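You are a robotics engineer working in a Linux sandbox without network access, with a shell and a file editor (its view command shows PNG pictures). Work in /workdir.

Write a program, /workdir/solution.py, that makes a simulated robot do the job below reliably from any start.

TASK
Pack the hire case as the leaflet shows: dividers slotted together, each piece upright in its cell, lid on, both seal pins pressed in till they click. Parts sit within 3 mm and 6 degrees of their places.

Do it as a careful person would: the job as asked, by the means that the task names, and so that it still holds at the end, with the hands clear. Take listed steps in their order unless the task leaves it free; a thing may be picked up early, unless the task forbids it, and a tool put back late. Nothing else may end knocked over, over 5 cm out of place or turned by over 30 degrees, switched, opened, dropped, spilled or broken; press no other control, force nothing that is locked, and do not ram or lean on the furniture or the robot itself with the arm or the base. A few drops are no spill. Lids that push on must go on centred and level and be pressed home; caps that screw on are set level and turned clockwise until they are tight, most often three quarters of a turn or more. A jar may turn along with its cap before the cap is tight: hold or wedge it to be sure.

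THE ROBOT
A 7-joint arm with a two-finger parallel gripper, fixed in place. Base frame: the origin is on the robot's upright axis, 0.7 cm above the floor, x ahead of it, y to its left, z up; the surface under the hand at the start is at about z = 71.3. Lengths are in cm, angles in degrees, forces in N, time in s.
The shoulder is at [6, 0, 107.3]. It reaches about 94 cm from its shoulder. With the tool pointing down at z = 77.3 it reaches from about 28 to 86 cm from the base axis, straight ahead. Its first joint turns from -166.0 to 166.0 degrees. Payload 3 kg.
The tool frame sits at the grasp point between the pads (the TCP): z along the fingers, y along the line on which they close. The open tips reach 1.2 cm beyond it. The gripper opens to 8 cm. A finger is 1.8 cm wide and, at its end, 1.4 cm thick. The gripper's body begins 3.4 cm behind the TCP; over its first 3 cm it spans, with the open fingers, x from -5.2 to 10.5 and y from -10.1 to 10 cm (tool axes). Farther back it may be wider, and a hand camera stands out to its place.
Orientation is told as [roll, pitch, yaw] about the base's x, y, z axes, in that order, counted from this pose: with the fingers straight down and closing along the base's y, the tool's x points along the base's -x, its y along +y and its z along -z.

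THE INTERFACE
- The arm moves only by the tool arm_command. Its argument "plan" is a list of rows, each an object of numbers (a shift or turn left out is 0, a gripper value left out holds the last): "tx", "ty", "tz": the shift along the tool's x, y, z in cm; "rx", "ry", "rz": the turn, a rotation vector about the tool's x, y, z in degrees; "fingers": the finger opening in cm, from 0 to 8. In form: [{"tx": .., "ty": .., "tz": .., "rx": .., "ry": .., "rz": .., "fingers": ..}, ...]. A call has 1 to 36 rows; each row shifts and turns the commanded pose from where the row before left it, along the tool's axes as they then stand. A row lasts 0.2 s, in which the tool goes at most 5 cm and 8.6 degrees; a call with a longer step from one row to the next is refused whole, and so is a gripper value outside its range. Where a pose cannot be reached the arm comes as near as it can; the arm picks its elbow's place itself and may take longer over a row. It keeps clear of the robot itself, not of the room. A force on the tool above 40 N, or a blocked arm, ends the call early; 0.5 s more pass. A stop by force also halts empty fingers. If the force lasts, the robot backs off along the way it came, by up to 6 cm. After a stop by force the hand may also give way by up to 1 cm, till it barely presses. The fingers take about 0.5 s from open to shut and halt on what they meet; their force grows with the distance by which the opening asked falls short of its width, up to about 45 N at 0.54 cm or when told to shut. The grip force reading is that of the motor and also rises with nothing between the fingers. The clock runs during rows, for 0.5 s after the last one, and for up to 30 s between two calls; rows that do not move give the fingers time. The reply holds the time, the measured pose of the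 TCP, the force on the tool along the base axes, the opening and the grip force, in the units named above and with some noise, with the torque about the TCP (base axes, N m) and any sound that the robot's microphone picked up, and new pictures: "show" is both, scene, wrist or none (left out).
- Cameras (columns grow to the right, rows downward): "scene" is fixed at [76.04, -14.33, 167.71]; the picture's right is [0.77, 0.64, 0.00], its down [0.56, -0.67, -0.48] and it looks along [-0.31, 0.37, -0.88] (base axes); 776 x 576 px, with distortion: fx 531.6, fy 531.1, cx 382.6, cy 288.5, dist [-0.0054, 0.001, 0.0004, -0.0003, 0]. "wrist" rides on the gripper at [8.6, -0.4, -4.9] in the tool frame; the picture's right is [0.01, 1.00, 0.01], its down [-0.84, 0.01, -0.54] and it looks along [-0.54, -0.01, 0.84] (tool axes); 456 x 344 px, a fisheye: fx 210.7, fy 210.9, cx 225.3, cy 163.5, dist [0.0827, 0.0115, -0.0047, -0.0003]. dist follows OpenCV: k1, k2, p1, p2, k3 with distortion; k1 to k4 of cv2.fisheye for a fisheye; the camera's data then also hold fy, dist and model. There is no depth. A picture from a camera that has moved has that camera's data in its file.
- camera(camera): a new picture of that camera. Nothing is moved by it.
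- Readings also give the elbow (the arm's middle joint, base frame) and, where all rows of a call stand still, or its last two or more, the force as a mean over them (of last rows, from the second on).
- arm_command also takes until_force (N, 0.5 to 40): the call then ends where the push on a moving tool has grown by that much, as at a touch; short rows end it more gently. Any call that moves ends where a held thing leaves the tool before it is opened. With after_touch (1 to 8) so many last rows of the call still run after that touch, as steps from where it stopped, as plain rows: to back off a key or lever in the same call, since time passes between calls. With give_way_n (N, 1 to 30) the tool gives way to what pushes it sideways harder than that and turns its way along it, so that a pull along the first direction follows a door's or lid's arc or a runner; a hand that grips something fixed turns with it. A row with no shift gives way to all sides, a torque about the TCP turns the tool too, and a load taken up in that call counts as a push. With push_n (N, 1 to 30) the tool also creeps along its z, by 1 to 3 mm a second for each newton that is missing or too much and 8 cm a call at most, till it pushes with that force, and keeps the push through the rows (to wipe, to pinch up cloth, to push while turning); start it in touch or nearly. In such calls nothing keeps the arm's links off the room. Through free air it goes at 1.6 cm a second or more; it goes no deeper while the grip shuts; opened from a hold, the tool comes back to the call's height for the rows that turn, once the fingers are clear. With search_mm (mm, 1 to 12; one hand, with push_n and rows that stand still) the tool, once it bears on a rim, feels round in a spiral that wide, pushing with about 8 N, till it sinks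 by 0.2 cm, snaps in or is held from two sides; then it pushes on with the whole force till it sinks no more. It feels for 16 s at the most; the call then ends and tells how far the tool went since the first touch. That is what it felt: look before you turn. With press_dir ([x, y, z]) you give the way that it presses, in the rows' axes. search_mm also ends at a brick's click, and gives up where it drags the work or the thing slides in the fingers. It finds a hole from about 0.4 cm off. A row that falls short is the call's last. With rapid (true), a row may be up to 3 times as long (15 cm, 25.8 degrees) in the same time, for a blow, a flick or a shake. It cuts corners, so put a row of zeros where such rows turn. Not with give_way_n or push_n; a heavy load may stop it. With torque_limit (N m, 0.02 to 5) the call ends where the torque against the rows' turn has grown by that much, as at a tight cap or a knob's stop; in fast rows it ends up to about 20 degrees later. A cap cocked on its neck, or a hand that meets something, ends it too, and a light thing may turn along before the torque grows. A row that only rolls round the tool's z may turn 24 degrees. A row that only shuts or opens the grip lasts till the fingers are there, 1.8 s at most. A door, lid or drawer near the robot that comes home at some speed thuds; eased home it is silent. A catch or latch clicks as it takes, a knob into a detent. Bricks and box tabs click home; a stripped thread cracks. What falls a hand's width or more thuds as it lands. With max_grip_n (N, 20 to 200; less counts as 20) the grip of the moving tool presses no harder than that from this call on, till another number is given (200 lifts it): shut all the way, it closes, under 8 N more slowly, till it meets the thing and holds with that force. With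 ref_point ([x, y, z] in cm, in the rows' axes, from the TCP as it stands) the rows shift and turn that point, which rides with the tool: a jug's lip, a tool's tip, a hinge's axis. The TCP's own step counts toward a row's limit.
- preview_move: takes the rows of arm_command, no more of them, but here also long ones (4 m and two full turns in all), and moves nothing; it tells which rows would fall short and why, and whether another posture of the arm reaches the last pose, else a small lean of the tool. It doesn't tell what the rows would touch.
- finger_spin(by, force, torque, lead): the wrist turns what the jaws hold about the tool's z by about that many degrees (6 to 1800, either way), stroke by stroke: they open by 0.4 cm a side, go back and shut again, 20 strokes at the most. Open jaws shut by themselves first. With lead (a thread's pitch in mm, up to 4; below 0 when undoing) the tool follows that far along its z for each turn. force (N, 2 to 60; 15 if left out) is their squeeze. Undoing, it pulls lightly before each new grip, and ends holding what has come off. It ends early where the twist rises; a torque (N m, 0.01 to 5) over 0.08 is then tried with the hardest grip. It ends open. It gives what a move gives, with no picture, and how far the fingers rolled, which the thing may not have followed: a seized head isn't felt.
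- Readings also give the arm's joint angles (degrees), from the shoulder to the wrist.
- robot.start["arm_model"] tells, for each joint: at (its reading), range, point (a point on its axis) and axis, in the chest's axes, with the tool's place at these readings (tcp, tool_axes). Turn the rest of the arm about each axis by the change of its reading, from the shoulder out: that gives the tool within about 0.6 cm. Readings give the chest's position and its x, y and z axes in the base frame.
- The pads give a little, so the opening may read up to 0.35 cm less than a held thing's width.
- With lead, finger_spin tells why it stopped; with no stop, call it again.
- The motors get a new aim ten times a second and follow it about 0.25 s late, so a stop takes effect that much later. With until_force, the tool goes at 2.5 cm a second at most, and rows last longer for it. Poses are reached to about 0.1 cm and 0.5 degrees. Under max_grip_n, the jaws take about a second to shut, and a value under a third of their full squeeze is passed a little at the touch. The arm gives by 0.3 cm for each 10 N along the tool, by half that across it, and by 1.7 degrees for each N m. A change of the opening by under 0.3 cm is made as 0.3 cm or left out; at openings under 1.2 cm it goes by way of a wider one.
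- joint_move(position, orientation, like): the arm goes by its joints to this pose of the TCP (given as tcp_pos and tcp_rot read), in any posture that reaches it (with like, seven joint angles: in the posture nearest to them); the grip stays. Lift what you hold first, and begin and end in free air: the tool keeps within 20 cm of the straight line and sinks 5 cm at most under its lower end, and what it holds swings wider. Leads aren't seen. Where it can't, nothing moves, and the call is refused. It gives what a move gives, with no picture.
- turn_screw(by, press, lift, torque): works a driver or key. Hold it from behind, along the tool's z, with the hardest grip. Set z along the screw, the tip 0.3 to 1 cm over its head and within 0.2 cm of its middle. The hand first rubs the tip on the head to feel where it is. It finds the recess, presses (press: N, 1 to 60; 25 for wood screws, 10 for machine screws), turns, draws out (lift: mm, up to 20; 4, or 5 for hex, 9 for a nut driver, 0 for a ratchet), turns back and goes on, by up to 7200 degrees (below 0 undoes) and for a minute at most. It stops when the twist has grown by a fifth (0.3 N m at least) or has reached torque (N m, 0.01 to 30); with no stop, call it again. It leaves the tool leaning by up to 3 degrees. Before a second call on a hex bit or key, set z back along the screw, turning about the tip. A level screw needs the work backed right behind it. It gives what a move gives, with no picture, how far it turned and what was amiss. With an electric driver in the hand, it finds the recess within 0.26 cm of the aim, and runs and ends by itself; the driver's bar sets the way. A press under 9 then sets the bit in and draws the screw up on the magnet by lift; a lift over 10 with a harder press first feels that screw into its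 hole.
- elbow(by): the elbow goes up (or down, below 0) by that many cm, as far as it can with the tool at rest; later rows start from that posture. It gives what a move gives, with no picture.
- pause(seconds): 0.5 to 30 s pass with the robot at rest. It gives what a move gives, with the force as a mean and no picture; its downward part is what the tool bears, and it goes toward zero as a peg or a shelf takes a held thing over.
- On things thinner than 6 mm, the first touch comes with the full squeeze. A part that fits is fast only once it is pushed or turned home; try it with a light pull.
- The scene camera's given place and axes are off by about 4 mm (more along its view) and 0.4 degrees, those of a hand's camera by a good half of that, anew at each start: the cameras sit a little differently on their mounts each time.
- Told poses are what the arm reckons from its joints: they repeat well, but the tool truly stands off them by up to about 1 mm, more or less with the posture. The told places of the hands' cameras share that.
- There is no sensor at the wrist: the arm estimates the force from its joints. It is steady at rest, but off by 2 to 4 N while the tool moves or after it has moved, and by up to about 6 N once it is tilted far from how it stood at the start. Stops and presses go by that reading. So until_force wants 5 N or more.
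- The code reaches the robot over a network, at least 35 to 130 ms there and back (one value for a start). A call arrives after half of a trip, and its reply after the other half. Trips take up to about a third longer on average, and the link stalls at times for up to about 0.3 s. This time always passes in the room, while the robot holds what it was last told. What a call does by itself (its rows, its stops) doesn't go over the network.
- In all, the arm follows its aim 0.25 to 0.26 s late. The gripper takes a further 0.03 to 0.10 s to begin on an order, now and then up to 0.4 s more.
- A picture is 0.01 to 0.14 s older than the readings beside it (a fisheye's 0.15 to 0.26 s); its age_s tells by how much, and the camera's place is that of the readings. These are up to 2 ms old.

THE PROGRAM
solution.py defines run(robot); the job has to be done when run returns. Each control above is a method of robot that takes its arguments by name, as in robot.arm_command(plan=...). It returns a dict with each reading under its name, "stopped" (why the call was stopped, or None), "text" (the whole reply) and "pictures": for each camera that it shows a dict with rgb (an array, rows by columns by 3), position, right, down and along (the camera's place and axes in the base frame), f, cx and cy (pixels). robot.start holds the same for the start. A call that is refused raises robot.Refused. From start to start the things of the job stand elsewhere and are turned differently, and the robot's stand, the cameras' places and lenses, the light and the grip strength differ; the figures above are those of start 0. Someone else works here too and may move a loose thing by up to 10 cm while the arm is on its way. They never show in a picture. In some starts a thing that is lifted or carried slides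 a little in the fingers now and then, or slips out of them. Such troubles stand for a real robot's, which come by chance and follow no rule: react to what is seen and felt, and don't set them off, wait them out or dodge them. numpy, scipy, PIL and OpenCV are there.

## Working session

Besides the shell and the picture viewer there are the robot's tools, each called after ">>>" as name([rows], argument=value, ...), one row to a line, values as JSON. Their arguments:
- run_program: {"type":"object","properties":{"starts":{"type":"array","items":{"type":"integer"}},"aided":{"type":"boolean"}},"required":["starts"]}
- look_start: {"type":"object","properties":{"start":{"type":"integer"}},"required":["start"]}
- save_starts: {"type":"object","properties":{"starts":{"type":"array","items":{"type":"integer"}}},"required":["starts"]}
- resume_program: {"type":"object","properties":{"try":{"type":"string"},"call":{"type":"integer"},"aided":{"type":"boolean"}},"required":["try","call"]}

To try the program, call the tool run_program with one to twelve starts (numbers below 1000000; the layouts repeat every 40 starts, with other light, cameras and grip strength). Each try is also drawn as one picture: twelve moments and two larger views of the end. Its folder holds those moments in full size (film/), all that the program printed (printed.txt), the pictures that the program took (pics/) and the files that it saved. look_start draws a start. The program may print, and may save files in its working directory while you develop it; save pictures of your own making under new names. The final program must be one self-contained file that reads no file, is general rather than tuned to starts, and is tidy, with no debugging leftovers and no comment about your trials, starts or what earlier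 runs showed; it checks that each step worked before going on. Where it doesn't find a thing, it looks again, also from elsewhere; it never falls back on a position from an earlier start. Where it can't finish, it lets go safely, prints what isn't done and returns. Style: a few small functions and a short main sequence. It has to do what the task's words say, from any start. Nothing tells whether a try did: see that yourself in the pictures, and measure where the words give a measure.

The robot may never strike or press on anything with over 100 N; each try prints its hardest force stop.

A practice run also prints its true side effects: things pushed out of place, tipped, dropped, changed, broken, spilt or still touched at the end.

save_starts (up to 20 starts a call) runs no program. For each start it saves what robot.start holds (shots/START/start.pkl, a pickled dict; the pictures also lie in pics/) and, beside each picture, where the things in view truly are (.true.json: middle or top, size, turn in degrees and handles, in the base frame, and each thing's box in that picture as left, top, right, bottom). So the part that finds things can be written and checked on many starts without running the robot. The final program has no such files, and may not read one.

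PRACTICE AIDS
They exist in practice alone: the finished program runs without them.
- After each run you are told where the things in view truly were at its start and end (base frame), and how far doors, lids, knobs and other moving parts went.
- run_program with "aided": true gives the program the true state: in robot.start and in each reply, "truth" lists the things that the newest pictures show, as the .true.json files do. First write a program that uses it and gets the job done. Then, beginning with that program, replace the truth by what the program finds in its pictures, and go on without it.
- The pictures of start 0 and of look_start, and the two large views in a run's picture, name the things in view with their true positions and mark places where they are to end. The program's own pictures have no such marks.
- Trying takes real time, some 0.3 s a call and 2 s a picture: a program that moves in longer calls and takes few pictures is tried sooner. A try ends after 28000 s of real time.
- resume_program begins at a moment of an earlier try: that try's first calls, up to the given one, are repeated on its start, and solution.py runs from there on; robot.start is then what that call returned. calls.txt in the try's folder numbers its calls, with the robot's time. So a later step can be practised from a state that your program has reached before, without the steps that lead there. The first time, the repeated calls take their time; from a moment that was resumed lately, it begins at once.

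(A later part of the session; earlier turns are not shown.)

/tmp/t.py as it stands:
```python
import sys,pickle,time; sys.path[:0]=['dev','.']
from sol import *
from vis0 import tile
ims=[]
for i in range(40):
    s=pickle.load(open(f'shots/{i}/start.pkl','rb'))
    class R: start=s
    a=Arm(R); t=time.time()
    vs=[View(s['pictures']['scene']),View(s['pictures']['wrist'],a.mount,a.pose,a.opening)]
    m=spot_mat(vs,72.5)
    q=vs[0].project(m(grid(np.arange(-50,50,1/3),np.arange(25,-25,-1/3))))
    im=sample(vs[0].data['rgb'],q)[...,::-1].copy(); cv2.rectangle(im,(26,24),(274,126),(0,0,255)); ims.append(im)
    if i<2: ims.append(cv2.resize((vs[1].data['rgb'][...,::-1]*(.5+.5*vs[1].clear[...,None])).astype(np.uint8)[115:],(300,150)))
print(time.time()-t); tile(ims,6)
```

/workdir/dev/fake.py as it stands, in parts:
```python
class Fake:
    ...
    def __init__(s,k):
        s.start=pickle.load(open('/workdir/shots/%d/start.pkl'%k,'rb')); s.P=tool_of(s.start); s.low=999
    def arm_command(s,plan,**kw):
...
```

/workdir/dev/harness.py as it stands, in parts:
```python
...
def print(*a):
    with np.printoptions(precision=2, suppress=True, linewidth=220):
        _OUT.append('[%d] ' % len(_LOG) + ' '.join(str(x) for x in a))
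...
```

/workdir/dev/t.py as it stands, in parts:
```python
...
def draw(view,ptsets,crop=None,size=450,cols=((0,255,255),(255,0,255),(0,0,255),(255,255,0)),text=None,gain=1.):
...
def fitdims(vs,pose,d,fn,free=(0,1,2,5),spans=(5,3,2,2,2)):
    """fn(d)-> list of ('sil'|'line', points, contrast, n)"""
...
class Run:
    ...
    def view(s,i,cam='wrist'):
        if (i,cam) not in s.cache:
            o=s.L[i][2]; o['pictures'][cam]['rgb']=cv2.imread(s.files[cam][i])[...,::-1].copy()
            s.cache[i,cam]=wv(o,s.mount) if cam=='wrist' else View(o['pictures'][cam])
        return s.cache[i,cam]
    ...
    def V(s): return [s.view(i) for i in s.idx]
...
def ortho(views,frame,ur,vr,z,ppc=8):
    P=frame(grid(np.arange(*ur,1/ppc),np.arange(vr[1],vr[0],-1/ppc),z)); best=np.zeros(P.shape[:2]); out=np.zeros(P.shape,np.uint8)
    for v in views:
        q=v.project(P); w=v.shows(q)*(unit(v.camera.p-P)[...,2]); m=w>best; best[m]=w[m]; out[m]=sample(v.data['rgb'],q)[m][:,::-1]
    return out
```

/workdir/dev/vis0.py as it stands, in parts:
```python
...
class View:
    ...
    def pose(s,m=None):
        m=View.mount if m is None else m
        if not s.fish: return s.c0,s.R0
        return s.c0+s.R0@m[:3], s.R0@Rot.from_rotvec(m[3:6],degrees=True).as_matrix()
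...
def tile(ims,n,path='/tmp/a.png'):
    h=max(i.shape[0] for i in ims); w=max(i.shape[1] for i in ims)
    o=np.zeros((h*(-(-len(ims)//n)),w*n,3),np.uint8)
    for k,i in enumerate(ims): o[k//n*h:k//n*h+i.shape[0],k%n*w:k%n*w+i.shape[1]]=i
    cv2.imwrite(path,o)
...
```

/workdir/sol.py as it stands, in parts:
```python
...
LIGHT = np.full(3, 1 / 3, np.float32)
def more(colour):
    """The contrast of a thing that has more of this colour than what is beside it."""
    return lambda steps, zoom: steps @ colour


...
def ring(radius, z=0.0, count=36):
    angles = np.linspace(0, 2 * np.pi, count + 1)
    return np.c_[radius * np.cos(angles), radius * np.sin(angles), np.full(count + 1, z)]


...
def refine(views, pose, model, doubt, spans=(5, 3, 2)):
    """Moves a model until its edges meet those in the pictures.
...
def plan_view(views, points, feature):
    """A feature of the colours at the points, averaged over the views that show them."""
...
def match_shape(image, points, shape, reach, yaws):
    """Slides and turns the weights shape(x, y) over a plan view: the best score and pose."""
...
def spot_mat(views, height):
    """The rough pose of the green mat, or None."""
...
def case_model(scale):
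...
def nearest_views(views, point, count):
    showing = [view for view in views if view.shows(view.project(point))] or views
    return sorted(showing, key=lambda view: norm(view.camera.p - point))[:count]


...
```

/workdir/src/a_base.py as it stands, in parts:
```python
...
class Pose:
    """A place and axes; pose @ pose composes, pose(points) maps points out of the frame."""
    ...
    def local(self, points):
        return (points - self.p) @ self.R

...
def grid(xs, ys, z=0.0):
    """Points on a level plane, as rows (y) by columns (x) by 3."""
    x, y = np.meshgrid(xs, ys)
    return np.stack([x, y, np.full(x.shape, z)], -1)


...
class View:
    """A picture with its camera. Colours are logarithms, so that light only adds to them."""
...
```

```bash
cd /workdir; cat runs/011_start2/out.txt | cut -c1-260; head -50 runs/011_start1/out.txt | cut -c1-260
```

```text
[9] case [46.05 29.07 72.44] 0.9953435494852556 0.9145833333333333 [-0.02 -0.16  0.41 -0.17  0.09 -0.04] leaflet [-1.84 19.49 -1.04]
[15] floor [0.   0.   0.07] [-0.2, 1.1, 1.0]
[16] case [46.06 29.07 72.51] 0.9899444317678683 0.9212121212121213 [-0.04 -0.13  0.51 -0.12  0.13 -0.12] mat [-2.79 -4.32  0.  ]
[19] store [-32.95   3.88  -0.12] [(23.4, array([-30.05,  -9.07]), np.float64(0.93)), (23.4, array([-30.05, -11.63]), np.float64(0.96)), (17.4, array([-30.03, -14.2 ]), np.float64(1.0)), (17.4, array([-30.03, -16.77]), np.float64(1.0)), (17.4, array([-28.11, -
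[21] divider 23.4 grasp [0.   0.   3.21] 1.0 [73.39 48.3  75.72 56.53  0.   -0.  ] relook [0.03 0.05 0.  ] 0.03 0.95
[27] track [0.01 0.01 0.  ] -0.01 0.9
[30]   over [-0.25 -0.03  5.65] [-0.1   4.2   0.07] [0.   0.05 0.  ]
[34]   in [-0.08 -0.09  3.34] [-0.1   0.3   0.07] [0.1, 0.9, 0.0]
[35]   down [-0.04  0.02  0.07] [-0.1   0.1   0.07] [0.0, 0.4, 0.2] 0.23 None
[39] divider 23.4 grasp [0.   0.   3.21] 1.0 [75.14 46.19 75.72 54.82  0.   -0.  ] relook [0.06 0.04 0.  ] 0.02 0.95
[45] track [0.02 0.01 0.  ] -0.03 0.92
[48]   over [-0.29 -0.05  5.59] [-0.01  3.9   0.19] [0.06 0.06 0.  ]
[52]   in [-0.04 -0.1   3.31] [-0.1   0.3   0.19] [0.7, 0.1, 0.4]
[53]   down [ 0.02 -0.03  0.08] [-0.1   0.1   0.09] [0.1, 0.5, 1.6] 0.25 None
[57] divider 17.4 grasp [0.   0.   3.21] 1.0 [77.04 44.1  75.72 52.93  0.   -0.  ] relook [0.   0.03 0.  ] -0.04 1.0
[63] track [-0.01 -0.05  0.  ] 0.1 0.77
[66]   over [-0.19  0.06  5.48] [-0.11  3.9   0.19] [0.07 0.09 0.  ]
[70]   in [0.03 0.07 3.33] [-0.2  -0.1   0.09] [0.3, 0.8, 0.9]
[71]   down [-0.02  0.03  0.04] [-0.2   0.4   0.09] [-0.5, 0.8, 1.2] 0.21 None
[75] divider 17.4 grasp [-8.01  0.    3.81] 1.6 [86.63 47.57 76.32 43.11  0.   -0.  ] relook [0.03 0.01 0.  ] -0.11 1.0
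[81] track [ 0.02 -0.15  0.  ] 0.07 0.77
[84]   over [-0.15  0.06  5.44] [-0.1   3.9   0.02] [0.07 0.07 0.  ]
[88]   in [0.13 0.08 3.27] [ 0.   -0.1   0.12] [-0.4, 0.9, -0.5]
[89]   down [0.06 0.03 1.53] [ 0.   -0.    0.12] [0.3, 0.9, 1.1] 0.21 None
[93] divider 17.4 grasp [0.   0.   3.21] 1.6 [78.76 39.37 75.72 54.07  0.   -0.  ] relook [ 0.09 -0.    0.  ] -0.07 0.94
[99] track [ 0.02 -0.07  0.  ] -0.34 0.79
[102]   over [-0.2   0.01  5.38] [-0.3   3.9   0.07] [0.09 0.07 0.  ]
[106]   in [0.06 0.06 3.34] [-0.3  -0.1   0.06] [0.1, 0.7, 0.6]
[107]   down [0.03 0.02 0.09] [-0.2   0.    0.06] [0.7, 1.0, -0.4] 0.21 None
[115] cups [('sa', 24.4, -8.7, 0, 0.82), ('sa', 31.9, -6.8, 0, 0.77), ('vo', 19.8, 3.9, 0, 0.74), ('vo', 11.2, -20.1, 0, 0.71), ('vo', 26.4, -21.8, 11, 0.67), ('sa', 35.8, 14.3, 10, 0.64), ('sa', 42.5, -19.4, 0, 0.64), ('vo', 43.7, 3.2, 0, 0.61), ('sh', 16.1, 
[117] votive glass [19.84  3.93  0.  ] 0 grasp [16.16 57.89 78.02 43.84  0.   -0.  ] 7.2 relook [ 0.02 -0.04  0.  ] 0.62
[126]   down [ 0.01 -0.11  0.08] [46.22 49.44 78.28 38.52  0.   -0.  ] [0.0, 0.9, 1.8] 4.49 None
[131] votive glass [ 26.4  -21.75  -0.4 ] 11 grasp [-8.77 39.72 77.52 38.77  8.45 -7.06] 7.2 relook [0.08 0.03 0.02] 0.6
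[140]   down [ 0.05 -0.02 -0.11] [39.34 49.14 78.29 45.39 -0.    0.  ] [-0.2, 0.7, 0.3] 4.47 None
[145] votive glass [ 11.24 -20.12   0.  ] 0 grasp [13.08 32.46 78.02 31.92  0.   -0.  ] 7.2 relook [-0.03 -0.1   0.  ] 0.6
[154]   down [ 0.02 -0.    0.07] [32.34 49.46 78.27 52.4  -0.08  0.06] [0.4, 0.0, 0.6] 4.49 None
[159] votive glass [43.7   3.17 -0.6 ] 0 grasp [-2.22 70.33 77.42 17.22  0.   -0.  ] 7.2 relook [-0.02 -0.07  0.  ] 0.61
[168]   down [ 0.04 -0.14  0.05] [25.75 50.62 78.26 58.99 -0.17  0.1 ] [-1.2, 0.9, 0.6] 4.35 None
[173] shot glass [35.28  1.11  0.  ] 0 grasp [ 2.19 63.36 78.02 42.81  0.   -0.  ] 7.2 relook [-0.03 -0.08  0.  ] 0.61
[182]   down [-0.   -0.1   0.09] [39.34 55.04 78.23 45.4  -0.21  0.21] [0.3, 0.1, 1.3] 4.35 None
[187] shot glass [ 16.1  -14.84   0.  ] 0 grasp [10.2  39.4  78.02 49.8   0.   -0.  ] 7.2 relook [ 0.04 -0.07  0.  ] 0.61
[196]   down [-0.07 -0.04  0.09] [33.18 55.4  78.28 51.56 -0.08  0.06] [0.5, -0.5, 1.0] 4.3 None
[201] shot glass [15.3  14.36 -0.25] 9 grasp [23.53 66.98 77.71 36.47 -1.77  8.52] 7.2 relook [ 0.01 -0.04  0.  ] 0.56
[210]   down [ 0.05 -0.13  0.12] [39.23 43.16 78.24 45.51 -0.    0.  ] [0.5, -0.4, 0.6] 4.45 None
[215] shot glass [ 3.74 14.12 -0.31] 10 grasp [33.53 64.63 77.62 26.47 -1.86 10.28] 7.2 relook [ 0.02 -0.01 -0.  ] 0.54
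[224]   down [-0.03  0.02  0.01] [31.38 43.61 78.29 53.36 -0.07  0.05] [-0.2, 0.3, 1.7] 4.2 None
[229] sauce pot [ 42.47 -19.43  -0.6 ] 0 grasp [-17.3   54.58  77.42  47.3    0.    -0.  ] 7.2 relook [-0.03 -0.07  0.  ] 0.65
[238]   down [-0.04 -0.09  0.07] [45.48 55.29 78.19 39.26  0.   -0.  ] [-0.5, 1.1, 0.8] 4.43 None
[243] sauce pot [35.8  14.28 -0.39] 10 grasp [ 8.49 75.33 77.54 51.51 -5.74  8.59] 7.2 relook [ 0.02 -0.06  0.  ] 0.63
[252]   down [-0.05 -0.04 -0.07] [27.17 56.38 78.17 57.57  0.03 -0.02] [-0.1, 0.1, 0.6] 4.47 None
[257] sauce pot [31.87 -6.81  0.  ] 0 grasp [-0.01 55.04 78.02 15.01  0.   -0.  ] 7.2 relook [-0.09 -0.08  0.  ] 0.71
[266]   down [-0.   -0.08  0.07] [47.07 43.51 78.31 37.66 -0.12  0.16] [0.6, 1.2, 1.6] 4.14 None
[271] sauce pot [24.38 -8.69  0.  ] 0 grasp [ 5.32 49.02 78.02 39.68  0.   -0.  ] 7.2 relook [ 0.04 -0.07  0.  ] 0.68
[280]   down [ 0.04 -0.06  0.07] [23.87 44.86 78.23 60.87 -0.09  0.05] [0.3, 0.9, 0.8] 4.14 None
cpu 14 calls 286 pics 70
[9] case [44.91 53.9  73.48] 0.9664325681649588 0.8832116788321168 [ 0.16 -0.16  0.2  -0.17  0.14 -0.27] leaflet [-2.48 22.99 -2.08]
[15] floor [0.   0.   0.02] [-1.2, -0.1, 2.8]
[16] case [44.91 53.9  73.5 ] 0.9649093320037205 0.8907198612315698 [ 0.19 -0.15  0.23 -0.16  0.08 -0.06] mat [-2.73 -4.24  0.  ]
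[19] store [-27.7    2.56  -0.15] [(23.4, array([-27.67, -11.65]), np.float64(0.98)), (23.4, array([-29.36,  -8.84]), np.float64(0.97)), (17.4, array([-29.38, -13.84]), np.float64(0.99)), (17.4, array([-29.39, -16.34]), np.float64(1.0)), (17.4, array([-28.45, 
[21] divider 23.4 grasp [0.   0.   3.11] 1.0 [80.71 67.08 76.61 58.82  0.   -0.  ] relook [0.09 0.03 0.  ] -0.02 0.97
[27] track [-0.02 -0.    0.  ] -0.01 0.9
[30]   over [-0.16  0.    5.47] [0.2  3.9  0.13] [ 0.03 -0.05  0.  ]
[34]   in [-0.01 -0.01  3.15] [0.1  0.1  0.03] [1.0, 1.1, 1.7]
[35]   down [-0.01 -0.02  0.08] [0.1  0.1  0.03] [-0.8, 0.5, 1.4] 0.26 None
[39] divider 23.4 grasp [ 8.29 -0.    3.11] 1.6 [73.75 60.35 76.61 68.94  0.   -0.  ] relook [0.07 0.01 0.  ] -0.1 1.0
[45] track [-0.   -0.02  0.  ] 0.02 0.93
[48]   over [-0.3  -0.02  5.49] [0.09 3.9  0.21] [ 0.02 -0.11  0.  ]
[52]   in [-0.04 -0.01  3.18] [0.1  0.1  0.21] [0.5, 0.9, 1.0]
[53]   down [-0.03  0.01  0.1 ] [0.1  0.1  0.11] [-0.3, 1.6, 2.4] 0.3 None
[57] divider 17.4 grasp [0.   0.   3.11] 0.7 [85.06 58.19 76.61 54.49  0.   -0.  ] relook [0.03 0.   0.  ] -0.06 0.94
[63] track [-0.05  0.03  0.  ] 0.09 0.76
[66]   over [-0.29 -0.05  5.36] [-0.1   4.1   0.13] [ 0.03 -0.12  0.  ]
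[70]   in [-0.03 -0.06  3.2 ] [-0.1   0.3   0.12] [0.3, 0.0, 1.8]
[71]   down [-0.04 -0.08  0.07] [-0.1   0.2   0.02] [0.4, 1.0, 2.5] 0.3 None
[75] divider 17.4 grasp [0.   0.   3.11] 0.7 [84.39 60.8  76.61 55.19  0.   -0.  ] relook [-0.02 -0.01  0.  ] -0.08 0.97
[81] track [ 0.02 -0.05  0.  ] -0.0 0.72
[84]   over [-0.28 -0.08  5.35] [-0.    4.2   0.13] [ 0.04 -0.06  0.  ]
[88]   in [-0.04 -0.01  3.24] [-0.    0.2   0.13] [-0.5, 0.9, 1.4]
[89]   down [-0.09 -0.08  0.07] [-0.    0.2   0.13] [0.0, 1.0, 2.2] 0.3 None
[93] divider 17.4 grasp [0.   0.   3.11] 1.6 [83.08 62.87 76.61 56.48  0.   -0.  ] relook [ 0.05 -0.    0.  ] -0.05 0.97
[99] track [ 0. -0.  0.] 0.13 0.74
[102]   over [-0.3  -0.03  5.29] [0.09 4.2  0.19] [ 0.05 -0.08  0.  ]
[105]   down [-0.06 -0.02  3.82] [-0.    1.3   0.19] [0.3, 1.8, 0.9] 0.3 None
[113] cups [('sa', 32.1, -1.3, 0, 0.76), ('sa', 6.7, -19.7, 0, 0.65), ('vo', 16.1, 10.7, 0, 0.63), ('vo', 20.9, -22.2, 9, 0.61), ('vo', 28.7, -21.6, 11, 0.59), ('sh', 26.4, -2.1, 0, 0.57), ('sa', 42.6, -10.1, 0, 0.56), ('sh', 42.3, -18.2, 0, 0.55), ('sh', 23.4
[115] votive glass [ 20.87 -22.23  -0.42] 9 grasp [29.84 45.89 78.41 60.16  2.3  -9.15] 7.1 relook [-0.02  0.1   0.01] 0.63
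[119] TROUBLE the hand has no room
[125] cups [('sa', 32.1, -1.3, 0, 0.77), ('sa', 6.8, -19.7, 0, 0.63), ('vo', 16.2, 10.7, 0, 0.63), ('vo', 20.5, -24.1, 0, 0.59), ('vo', 28.7, -21.6, 11, 0.59), ('sh', 26.4, -2.1, 0, 0.58), ('sa', 42.6, -10.2, 0, 0.57), ('sh', 23.5, -7.8, 0, 0.55), ('sa', 41.7,
[127] votive glass [ 20.49 -24.14  -0.6 ] 0 grasp [29.74 44.82 78.31 60.26  0.   -0.  ] 7.1 relook [0.01 0.02 0.  ] 0.72
[131] TROUBLE the hand has no room
[137] cups [('sa', 32.1, -1.3, 0, 0.76), ('sa', 6.8, -19.7, 0, 0.67), ('vo', 16.1, 10.7, 0, 0.63), ('vo', 20.3, -24.4, 0, 0.61), ('sa', 42.6, -10.2, 0, 0.59), ('sh', 42.3, -18.2, 0, 0.58), ('vo', 28.7, -21.6, 11, 0.58), ('sh', 26.4, -2.1, 0, 0.57), ('sh', 23.4
[139] votive glass [ 20.31 -24.45  -0.6 ] 0 grasp [29.82 44.48 78.31 60.18  0.   -0.  ] 7.1 relook [-0.01  0.04  0.  ] 0.75
[143] TROUBLE the hand has no room
[149] cups [('sa', 32.1, -1.3, 0, 0.75), ('sa', 6.8, -19.7, 0, 0.65), ('vo', 16.1, 10.7, 0, 0.62), ('vo', 20.3, -24.6, 0, 0.61), ('vo', 28.7, -21.6, 12, 0.59), ('sa', 42.6, -10.1, 0, 0.58), ('sh', 26.4, -2.1, 0, 0.57), ('sh', 42.3, -18.2, 0, 0.57), ('sa', 41.7
[151] votive glass [ 20.33 -24.57  -0.6 ] 0 grasp [29.75 44.36 78.31 60.25  0.   -0.  ] 7.1 relook [-0.02  0.02  0.  ] 0.74
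[155] TROUBLE the hand has no room
Traceback (most recent call last):
  File "solution.py", line 1235, in run
    _run(_Spy(robot))
    ~~~~^^^^^^^^^^^^^
  File "solution.py", line 1207, in run
    pack_cups(bench)
    ~~~~~~~~~^^^^^^^
  File "solution.py", line 1186, in pack_cups
    persist(bench, pack_cup, *place)
    ~~~~~~~^^^^^^^^^^^^^^^^^^^^^^^^^
```

View /workdir/runs/011_start2/film.png

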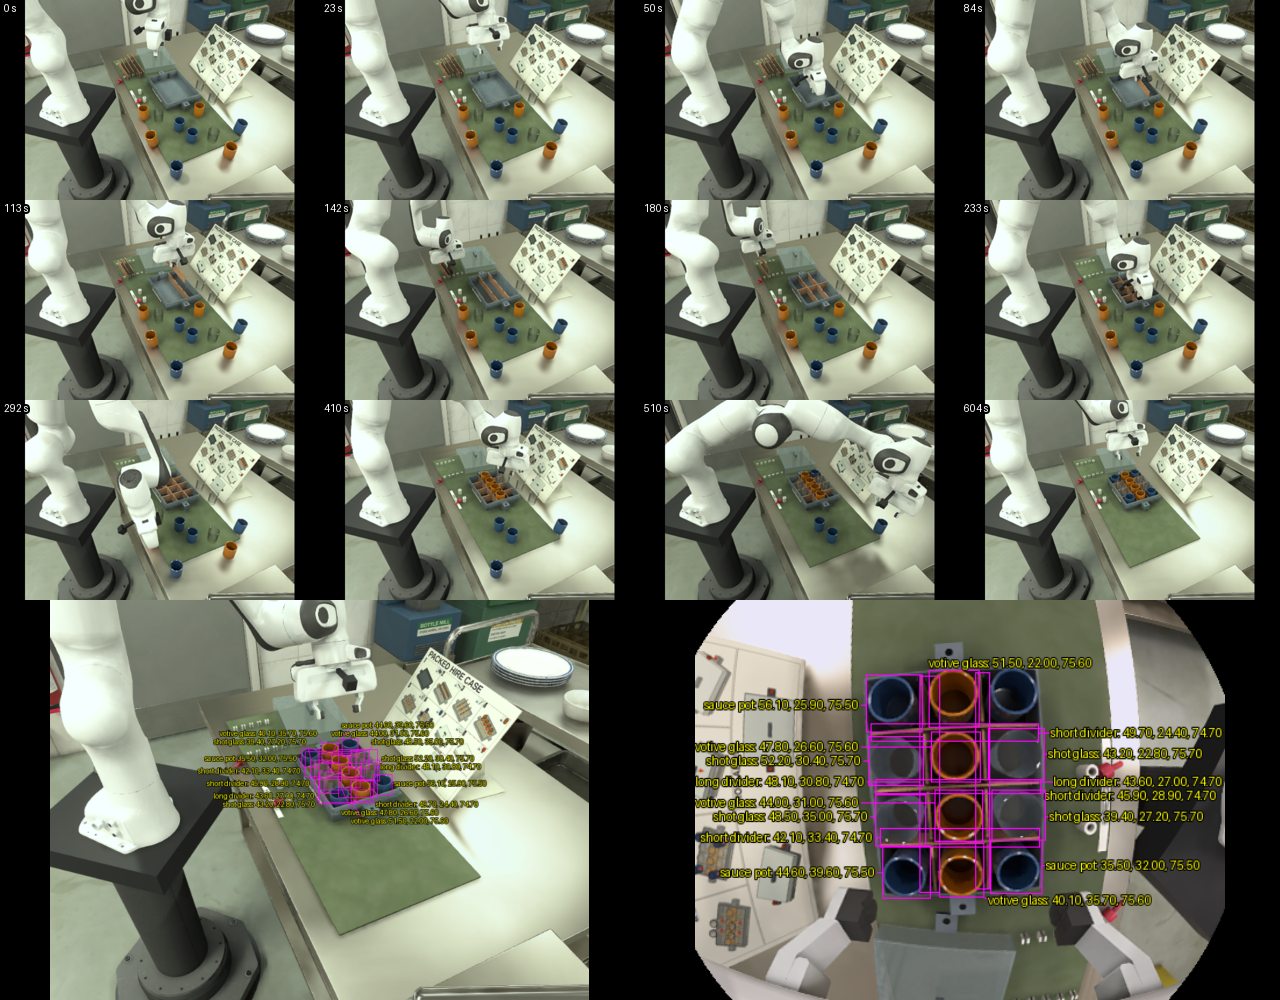

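```bash
cd /workdir && cat >> dev/t.py <<'E'
def moves(r,th=.25):
    """prints changes of true things over the calls"""
    last={}
    for i,l in enumerate(r.L):
        o=l[2]
        if o.get('heard'): print(i,'heard',o['heard'],l[3][-40:])
        if o.get('stopped') and 'as much as' not in o['stopped']: print(i,'STOP',o['stopped'],l[3][-60:])
def calls(r,a,b):
    for i in range(a,min(b+1,len(r.L))):
        n,kw,o,st=r.L[i]
        if 'tcp_pos' in o: print(i,n[:4],len(kw.get('plan',[])),'/'.join(st.split('/')[-4:-1]),'t',o['clock'],r.case.local(np.array(o['tcp_pos'])).round(2),'F',o['ft_force'],'w',o['width'],(o['stopped'] or '')[:50],o.get('heard') or '','P' if o['pictures'] else '')
E
python3 - <<'E'
exec(open('dev/t.py').read())
r=Run('011_start2'); moves(r)
T=r.L[-1][2]['truth']; s=r.scale
f=refine(r.V[-3:],r.case,case_model(s),(0.3,.3,0,0,0,1)); print(r.case.local(f.pose.p),f.pose.yaw-r.case.yaw,f.support)
for t in T:
    q=f.pose.local(np.array(t['centre'])); print(t['name'],(q[:2]-np.round(q[:2]/3/s)*3*s).round(2),t['foot_top_z'],t['size'],end=' | ')
idx=[i for i in r.idx if i>165 and i<186 or i>256 and i<272]
tile([draw(r.view(i),[],None,600,text=i) for i in idx],3)
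r=Run('011_start1'); print(); calls(r,99,107); print(r.L[105][2]['text'][:700])
E
```

```text
[ 0.031 -0.292  0.   ] 0.2543109676163766 0.8541666666666666
long divider [-0.04  0.05] [72.8, 76.6] [23.2, 0.3, 3.8] | long divider [-0.03  0.  ] [72.8, 76.6] [23.2, 0.3, 3.8] | short divider [-0.05  0.06] [72.8, 76.6] [17.3, 0.3, 3.8] | short divider [0.05 0.07] [72.8, 76.6] [17.3, 0.3, 3.8] | short divider [-0.    0.06] [72.8, 76.6] [17.3, 0.3, 3.8] | shot glass [-0.05 -0.1 ] [72.8, 78.7] [4.6, 4.6, 5.9] | shot glass [-0.06  0.  ] [72.8, 78.7] [4.6, 4.6, 5.9] | shot glass [ 0.07 -0.06] [72.8, 78.7] [4.6, 4.6, 5.9] | shot glass [-0.01  0.05] [72.8, 78.7] [4.6, 4.6, 5.9] | votive glass [ 0.14 -0.03] [72.8, 78.5] [4.6, 4.6, 5.7] | votive glass [-0.03  0.02] [72.8, 78.5] [4.6, 4.6, 5.7] | votive glass [0.01 0.03] [72.8, 78.5] [4.6, 4.6, 5.7] | votive glass [-0.03 -0.11] [72.8, 78.5] [4.6, 4.6, 5.7] | sauce pot [-0.1   0.04] [72.8, 78.3] [4.6, 4.6, 5.5] | sauce pot [-0.17  0.06] [72.8, 78.3] [4.6, 4.6, 5.5] | sauce pot [-0.04 -0.02] [72.8, 78.3] [4.6, 4.6, 5.5] | 
99 arm_ 5 pack_dividers/slot_divider/go t 221.5 [ 5.63  0.04 11.56] F [1.1, 1.0, 1.0] w 0.3   
100 arm_ 3 slot_divider/lower/feel t 222.6 [ 5.61  0.03 10.49] F [-0.2, 0.6, 1.3] w 0.3   
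101 arm_ 7 slot_divider/lower/feel t 224.6 [5.7  0.05 8.59] F [0.4, 0.7, 1.3] w 0.3   
102 arm_ 6 slot_divider/<genexpr>/feel t 226.3 [5.72 0.1  7.29] F [0.5, 1.1, 2.4] w 0.3   
103 arm_ 2 slot_divider/<genexpr>/feel t 227.3 [ 5.72 -0.29  7.23] F [0.8, 1.5, 1.2] w 0.3   
104 arm_ 3 slot_divider/<genexpr>/feel t 228.9 [ 5.72 -0.04  7.13] F [0.3, 1.8, 0.9] w 0.3 stopped in row 3: the force on the tool changed by  
105 arm_ 3 slot_divider/release/grip t 230.2 [ 5.72 -0.16  7.07] F [0.1, 1.7, 0.8] w 1.59   
106 arm_ 5 slot_divider/release/shift t 231.8 [ 5.74 -0.26  9.99] F [-0.7, 1.3, 0.0] w 1.59   
107 arm_ 10 survey_cups/look_at/look_from t 234.4 [ -9.37 -12.64  18.34] F [0.7, 1.3, 1.1] w 7.99   P
clock: 230.2
tcp_pos: [49.16, 50.07, 80.57]
tcp_rot: [0.0, -1.1, 50.0]
ft_force: [0.1, 1.7, 0.8]
mean force: [0.24, 1.52, 0.84]
wrist_torque: [0.06, -0.13, 0.04]
width: 1.59
grasp_force: 0.1
joint angles: [36.7, 41.1, 13.4, 101.3, -14.3, 38.1, 8.1]
elbow: [26.4, 17.6, 125.79]
joints allow a turn about the tool's z of: [150.0, -240.0]
chest position: [-0.02, -0.0, 107.3]
chest axes: [[1.0, 0.0, 0.0], [0.0, 1.0, 0.0], [0.0, 0.0, 1.0]]
```

View /tmp/a.png

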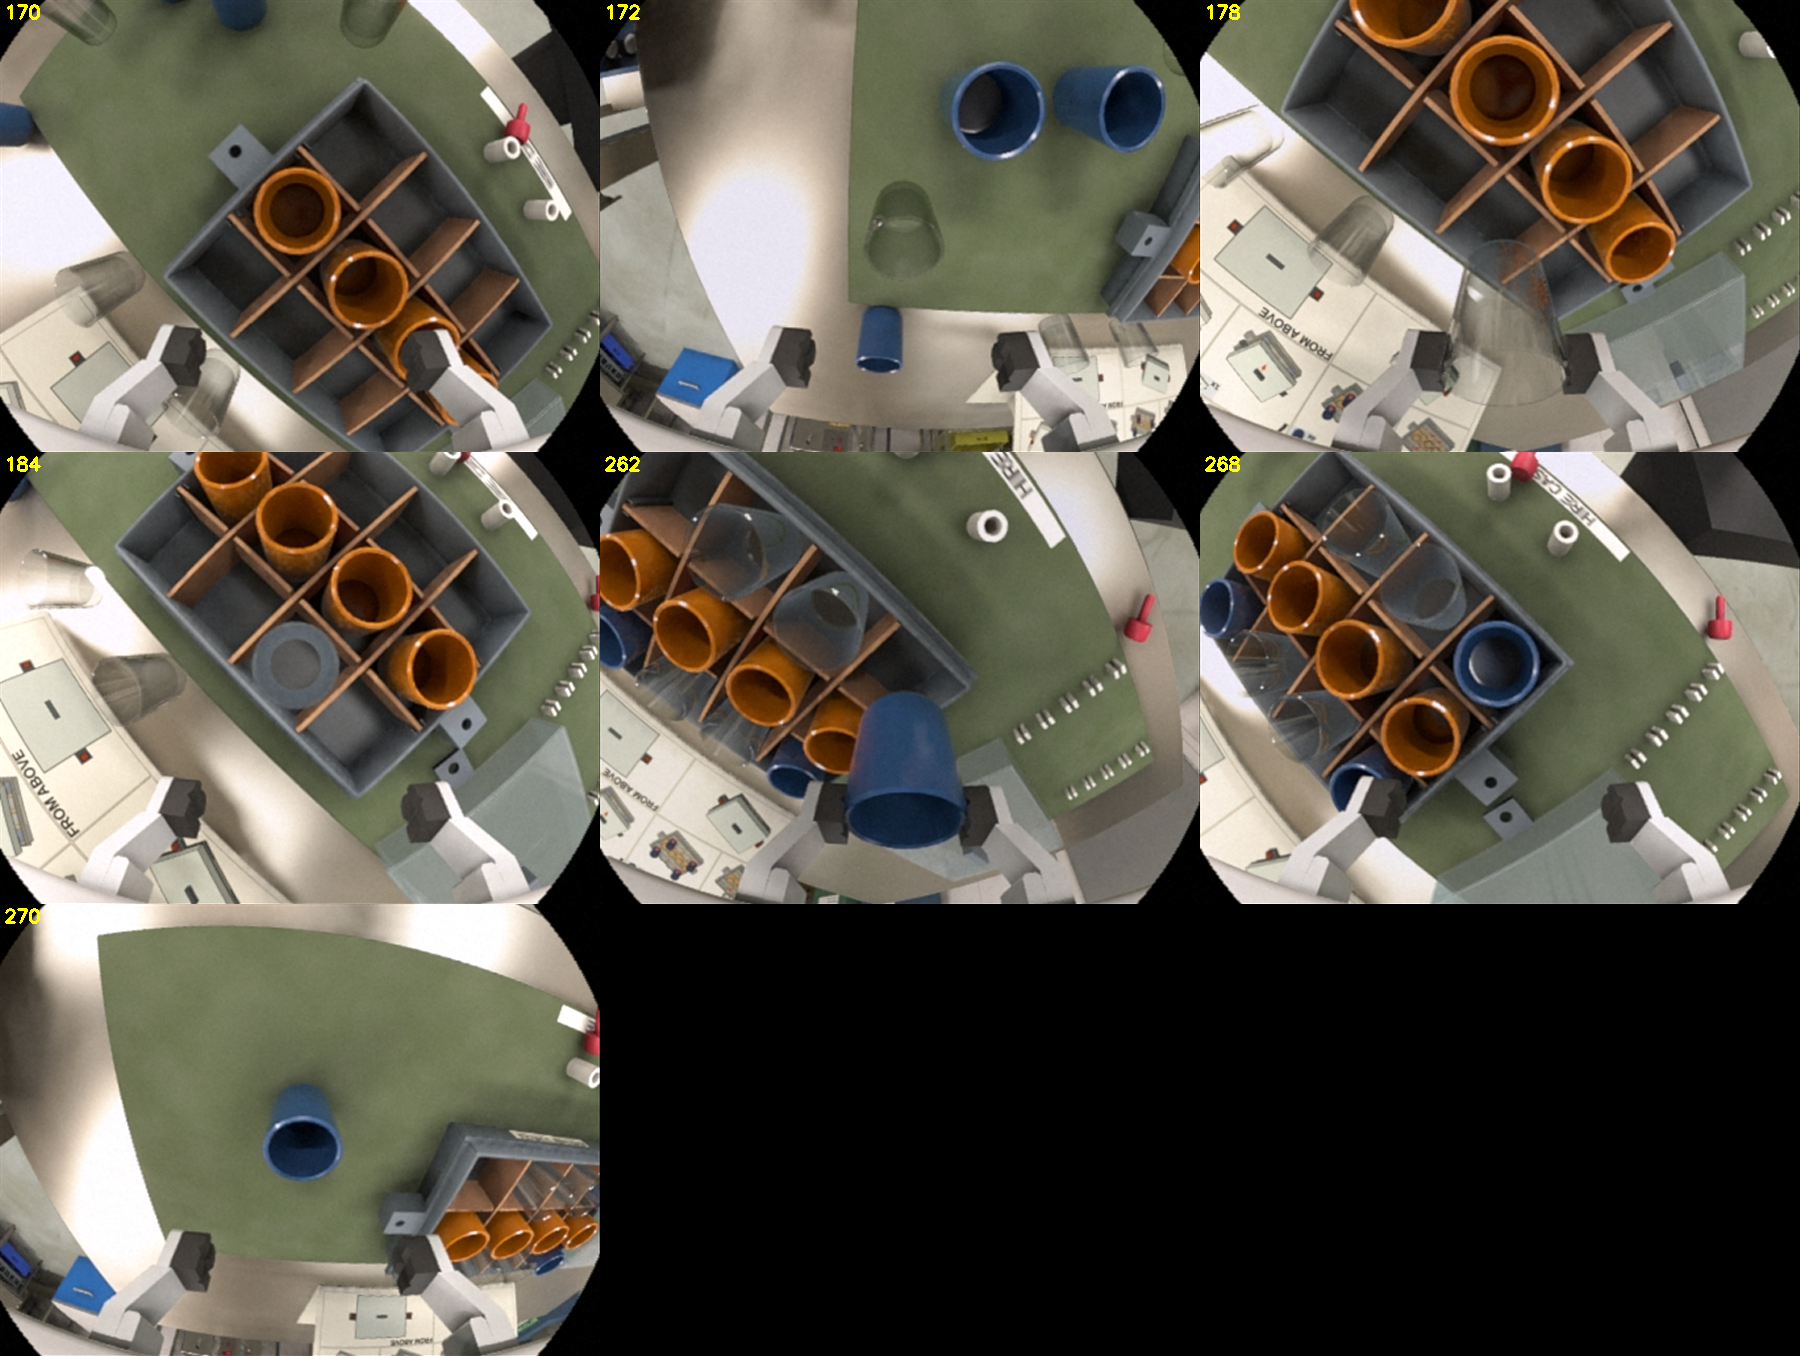

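```bash
cd /workdir && cat dev/top.py | head -30; python3 - <<'E'
exec(open('dev/t.py').read())
ims=[]
for k in range(40):
    st=pickle.load(open('shots/%d/start.pkl'%k,'rb')); v=View(st['pictures']['scene'])
    T=json.load(open(glob.glob('shots/%d/pics/*scene.true.json'%k)[0]))
    T=T if isinstance(T,list) else T['things']
    z=[t['foot_top_z'][0] for t in T if 'div' in t['name']]; z=np.median(z) if z else 72
    mat=spot_mat([v],z)
    im=ortho([v],mat,(-46,30),(-24,22),1.0,5)
    cv2.putText(im,str(k),(4,18),0,.6,(0,255,255),2); ims.append(im)
tile(ims,5)
E
```

```text
import json,pickle,numpy as np,cv2
def proj(p,P):
    d=P-p['position']; x=d@p['right']; y=d@p['down']; z=d@p['along']
    x=x/z;y=y/z;r=x*x+y*y;k1,k2,p1,p2,k3=p['dist']
    f=1+k1*r+k2*r*r
    return np.stack([p['f']*(x*f+2*p1*x*y+p2*(r+2*x*x))+p['cx'],p['fy']*(y*f+p1*(r+2*y*y)+2*p2*x*y)+p['cy']],-1)
o=[]
for i in range(40):
    s=pickle.load(open(f'shots/{i}/start.pkl','rb'))
    T=json.load(open(f'shots/{i}/pics/000_scene.true.json'))['things']
    d=[t for t in T if 'divider' in t['name']]
    a=np.radians(np.median([t['yaw']%180 for t in d]))
    c=np.mean([t['centre'] for t in d],0)
    u=-np.array([np.cos(a),np.sin(a),0]); v=np.cross([0,0,1],u)
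    U,V=np.meshgrid(np.arange(-22,86,1/6),np.arange(42,-16,-1/6))
    P=c+U[...,None]*u+V[...,None]*v
    q=proj(s['pictures']['scene'],P).astype(np.float32)
    im=cv2.remap(s['pictures']['scene']['rgb'][...,::-1].copy(),q[...,0],q[...,1],cv2.INTER_CUBIC)
    cv2.putText(im,str(i),(5,25),0,1,(0,0,255),2)
    o.append(im)
o+= [o[0]*0]*5
for k in range(3):
    oo=o[8:][k*12:k*12+12]
    cv2.imwrite(f'/tmp/m{k}.png',np.vstack([np.hstack(oo[3*j:3*j+3]) for j in range(4)]))
```

View /tmp/a.png

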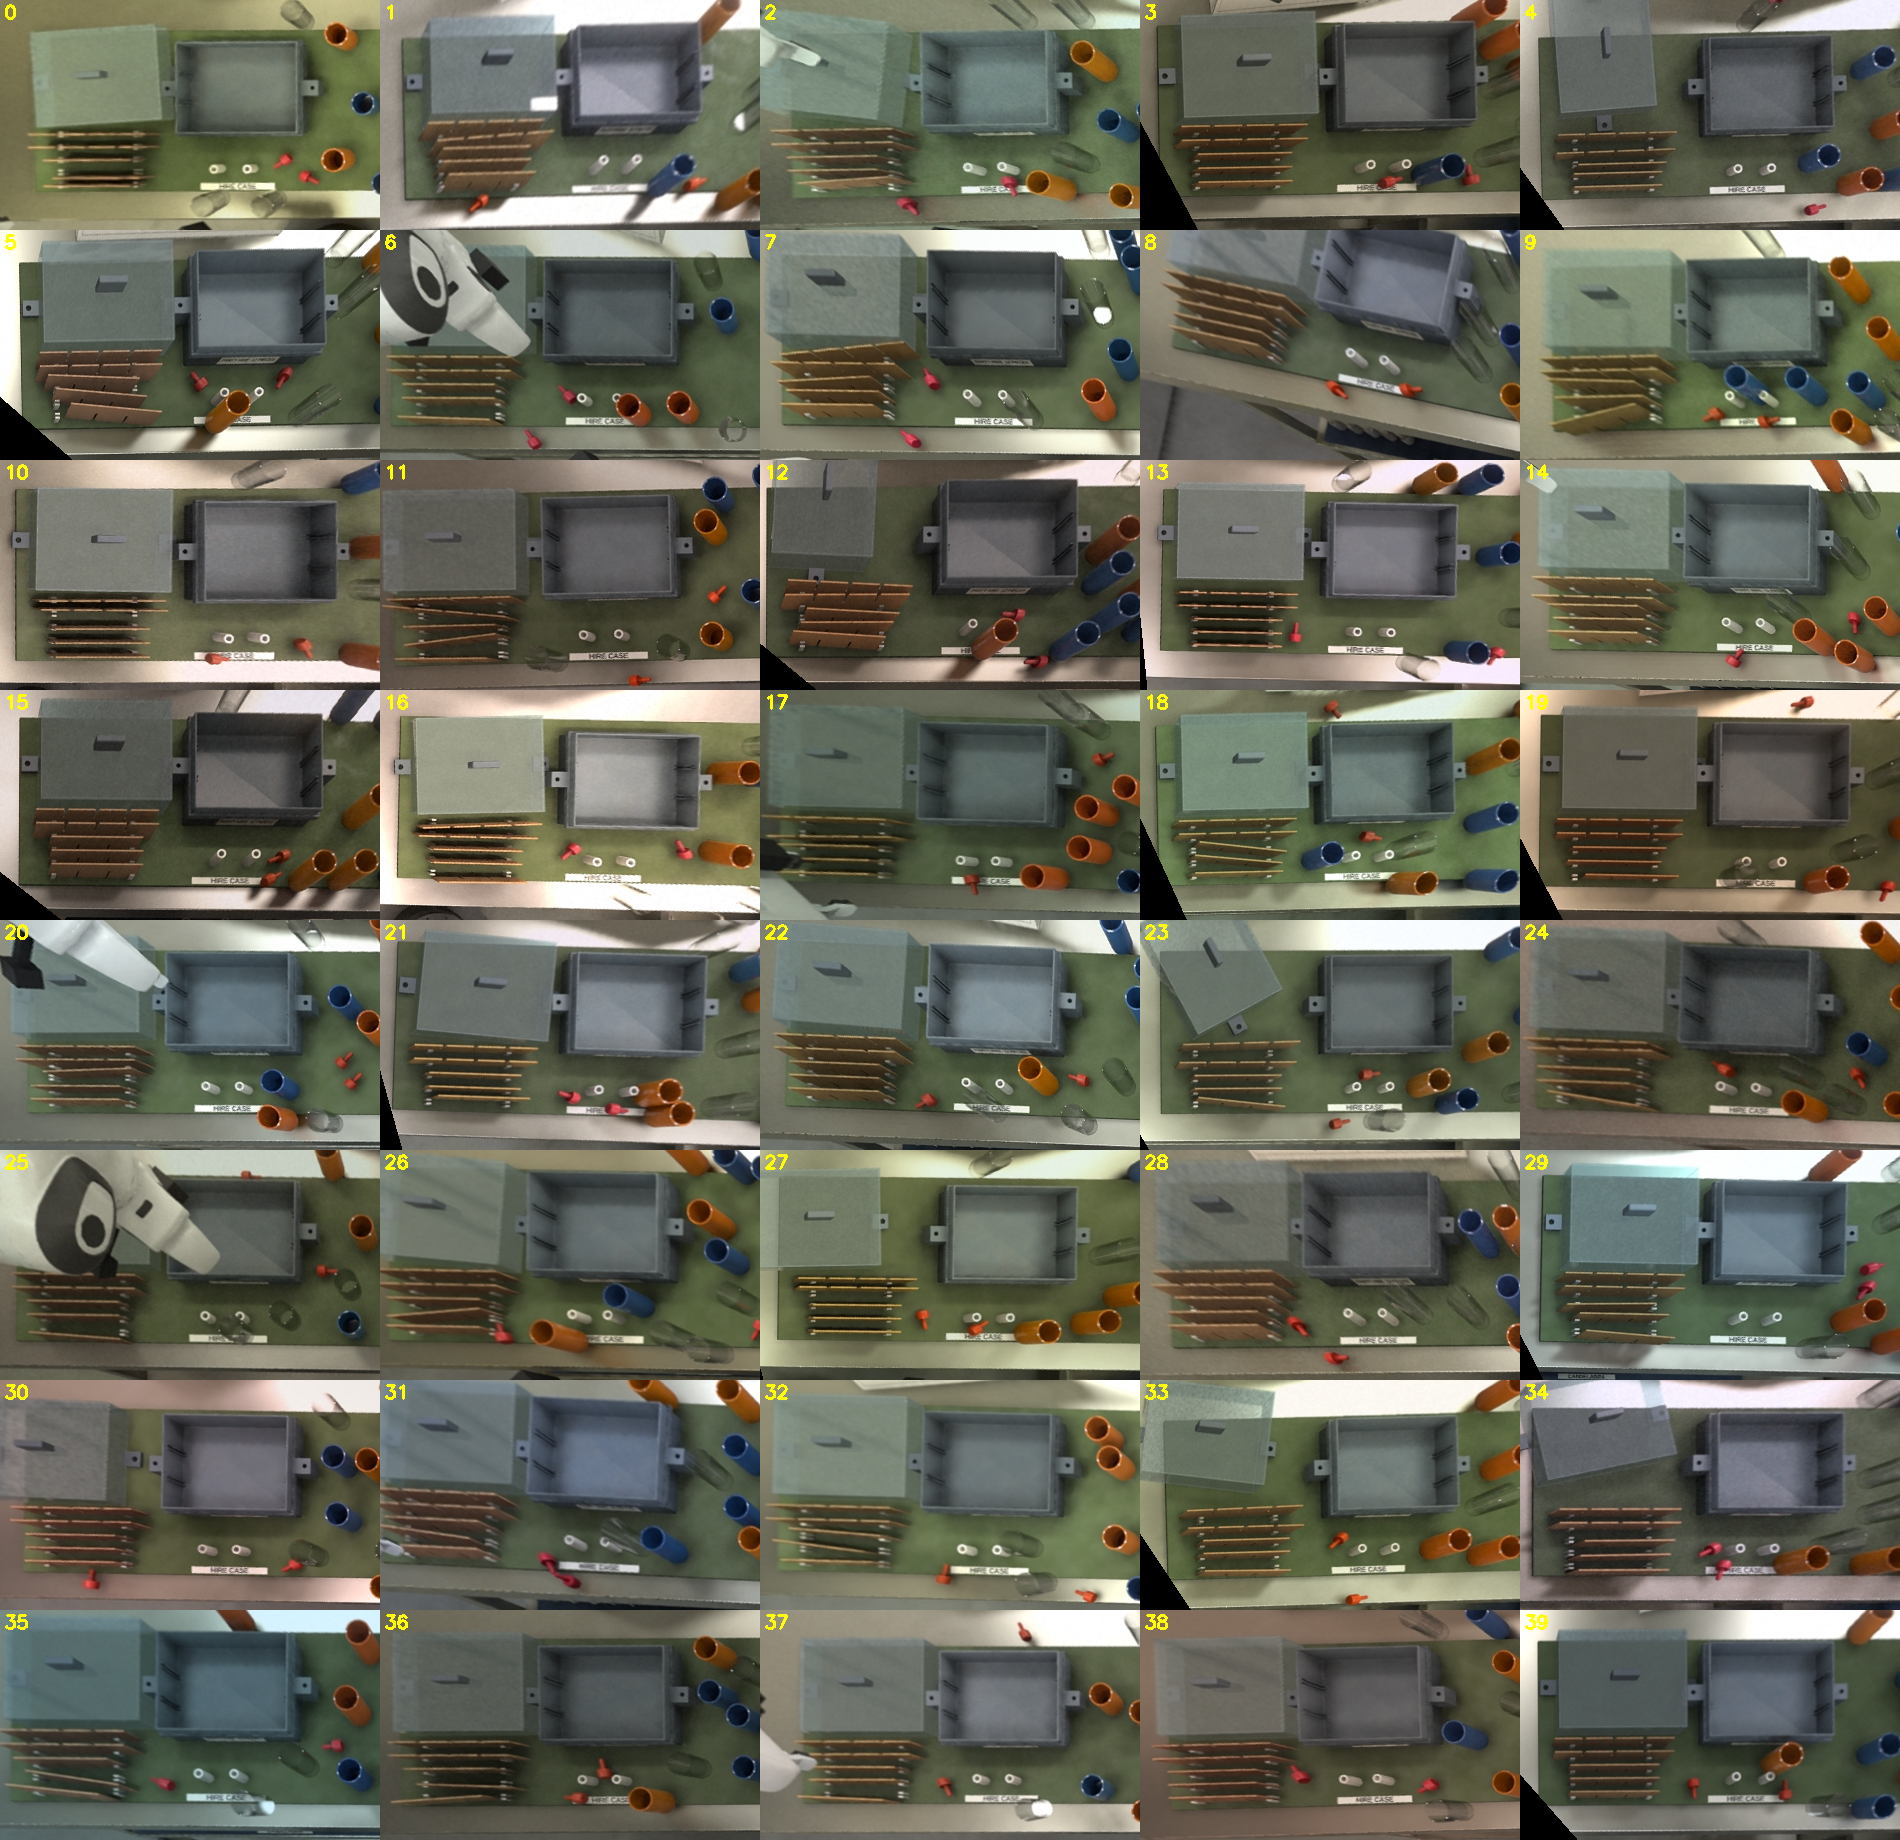

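```bash
cd /workdir && python3 - <<'E'
exec(open('dev/t.py').read())
r=Run('011_start2'); s=r.scale
vs=nearest_views(r.V,r.case([-5,-15,2]),8)
# triangulate top
ims=[]
best=None
for z in np.arange(2,4,.2):
    P=r.case(grid(np.arange(-8,-2,.1),np.arange(-18,-12,.1),z)); im=plan_view(vs,P,lambda c,sh:c@LIGHT)
    sc,p=match_shape(im-im.mean(),P,lambda x,y:np.select([np.hypot(x,y)<.4,np.hypot(x,y)<.8,np.hypot(x,y)<1.0],[-1,1,-.9]),1.2,[0])
    if best is None or sc>best[0]: best=(sc,p,z)
print(best[0],r.case.local(best[1].p))
P=Pose(best[1].p-best[2]*Z)
fn=lambda d:[('sil',np.vstack([ring(d[0],0),ring(d[0],d[1])]),more(LIGHT),40),('line',ring(d[2],d[1]),more(-LIGHT),12)]
p,d,res,pts=fitdims(vs,P,[.8,best[2],.45],fn,free=(0,1))
print(r.case.local(p.p)/s,d/s,res)
tile([draw(v,q,True,300) for v,q in zip(vs,pts)][:6],6)
E
```

```text
0.17233498 [ -5.7 -16.2   2.4]
[ -5.749 -16.381   0.   ] [0.886 2.453 0.462] 0.20673396165379723
```

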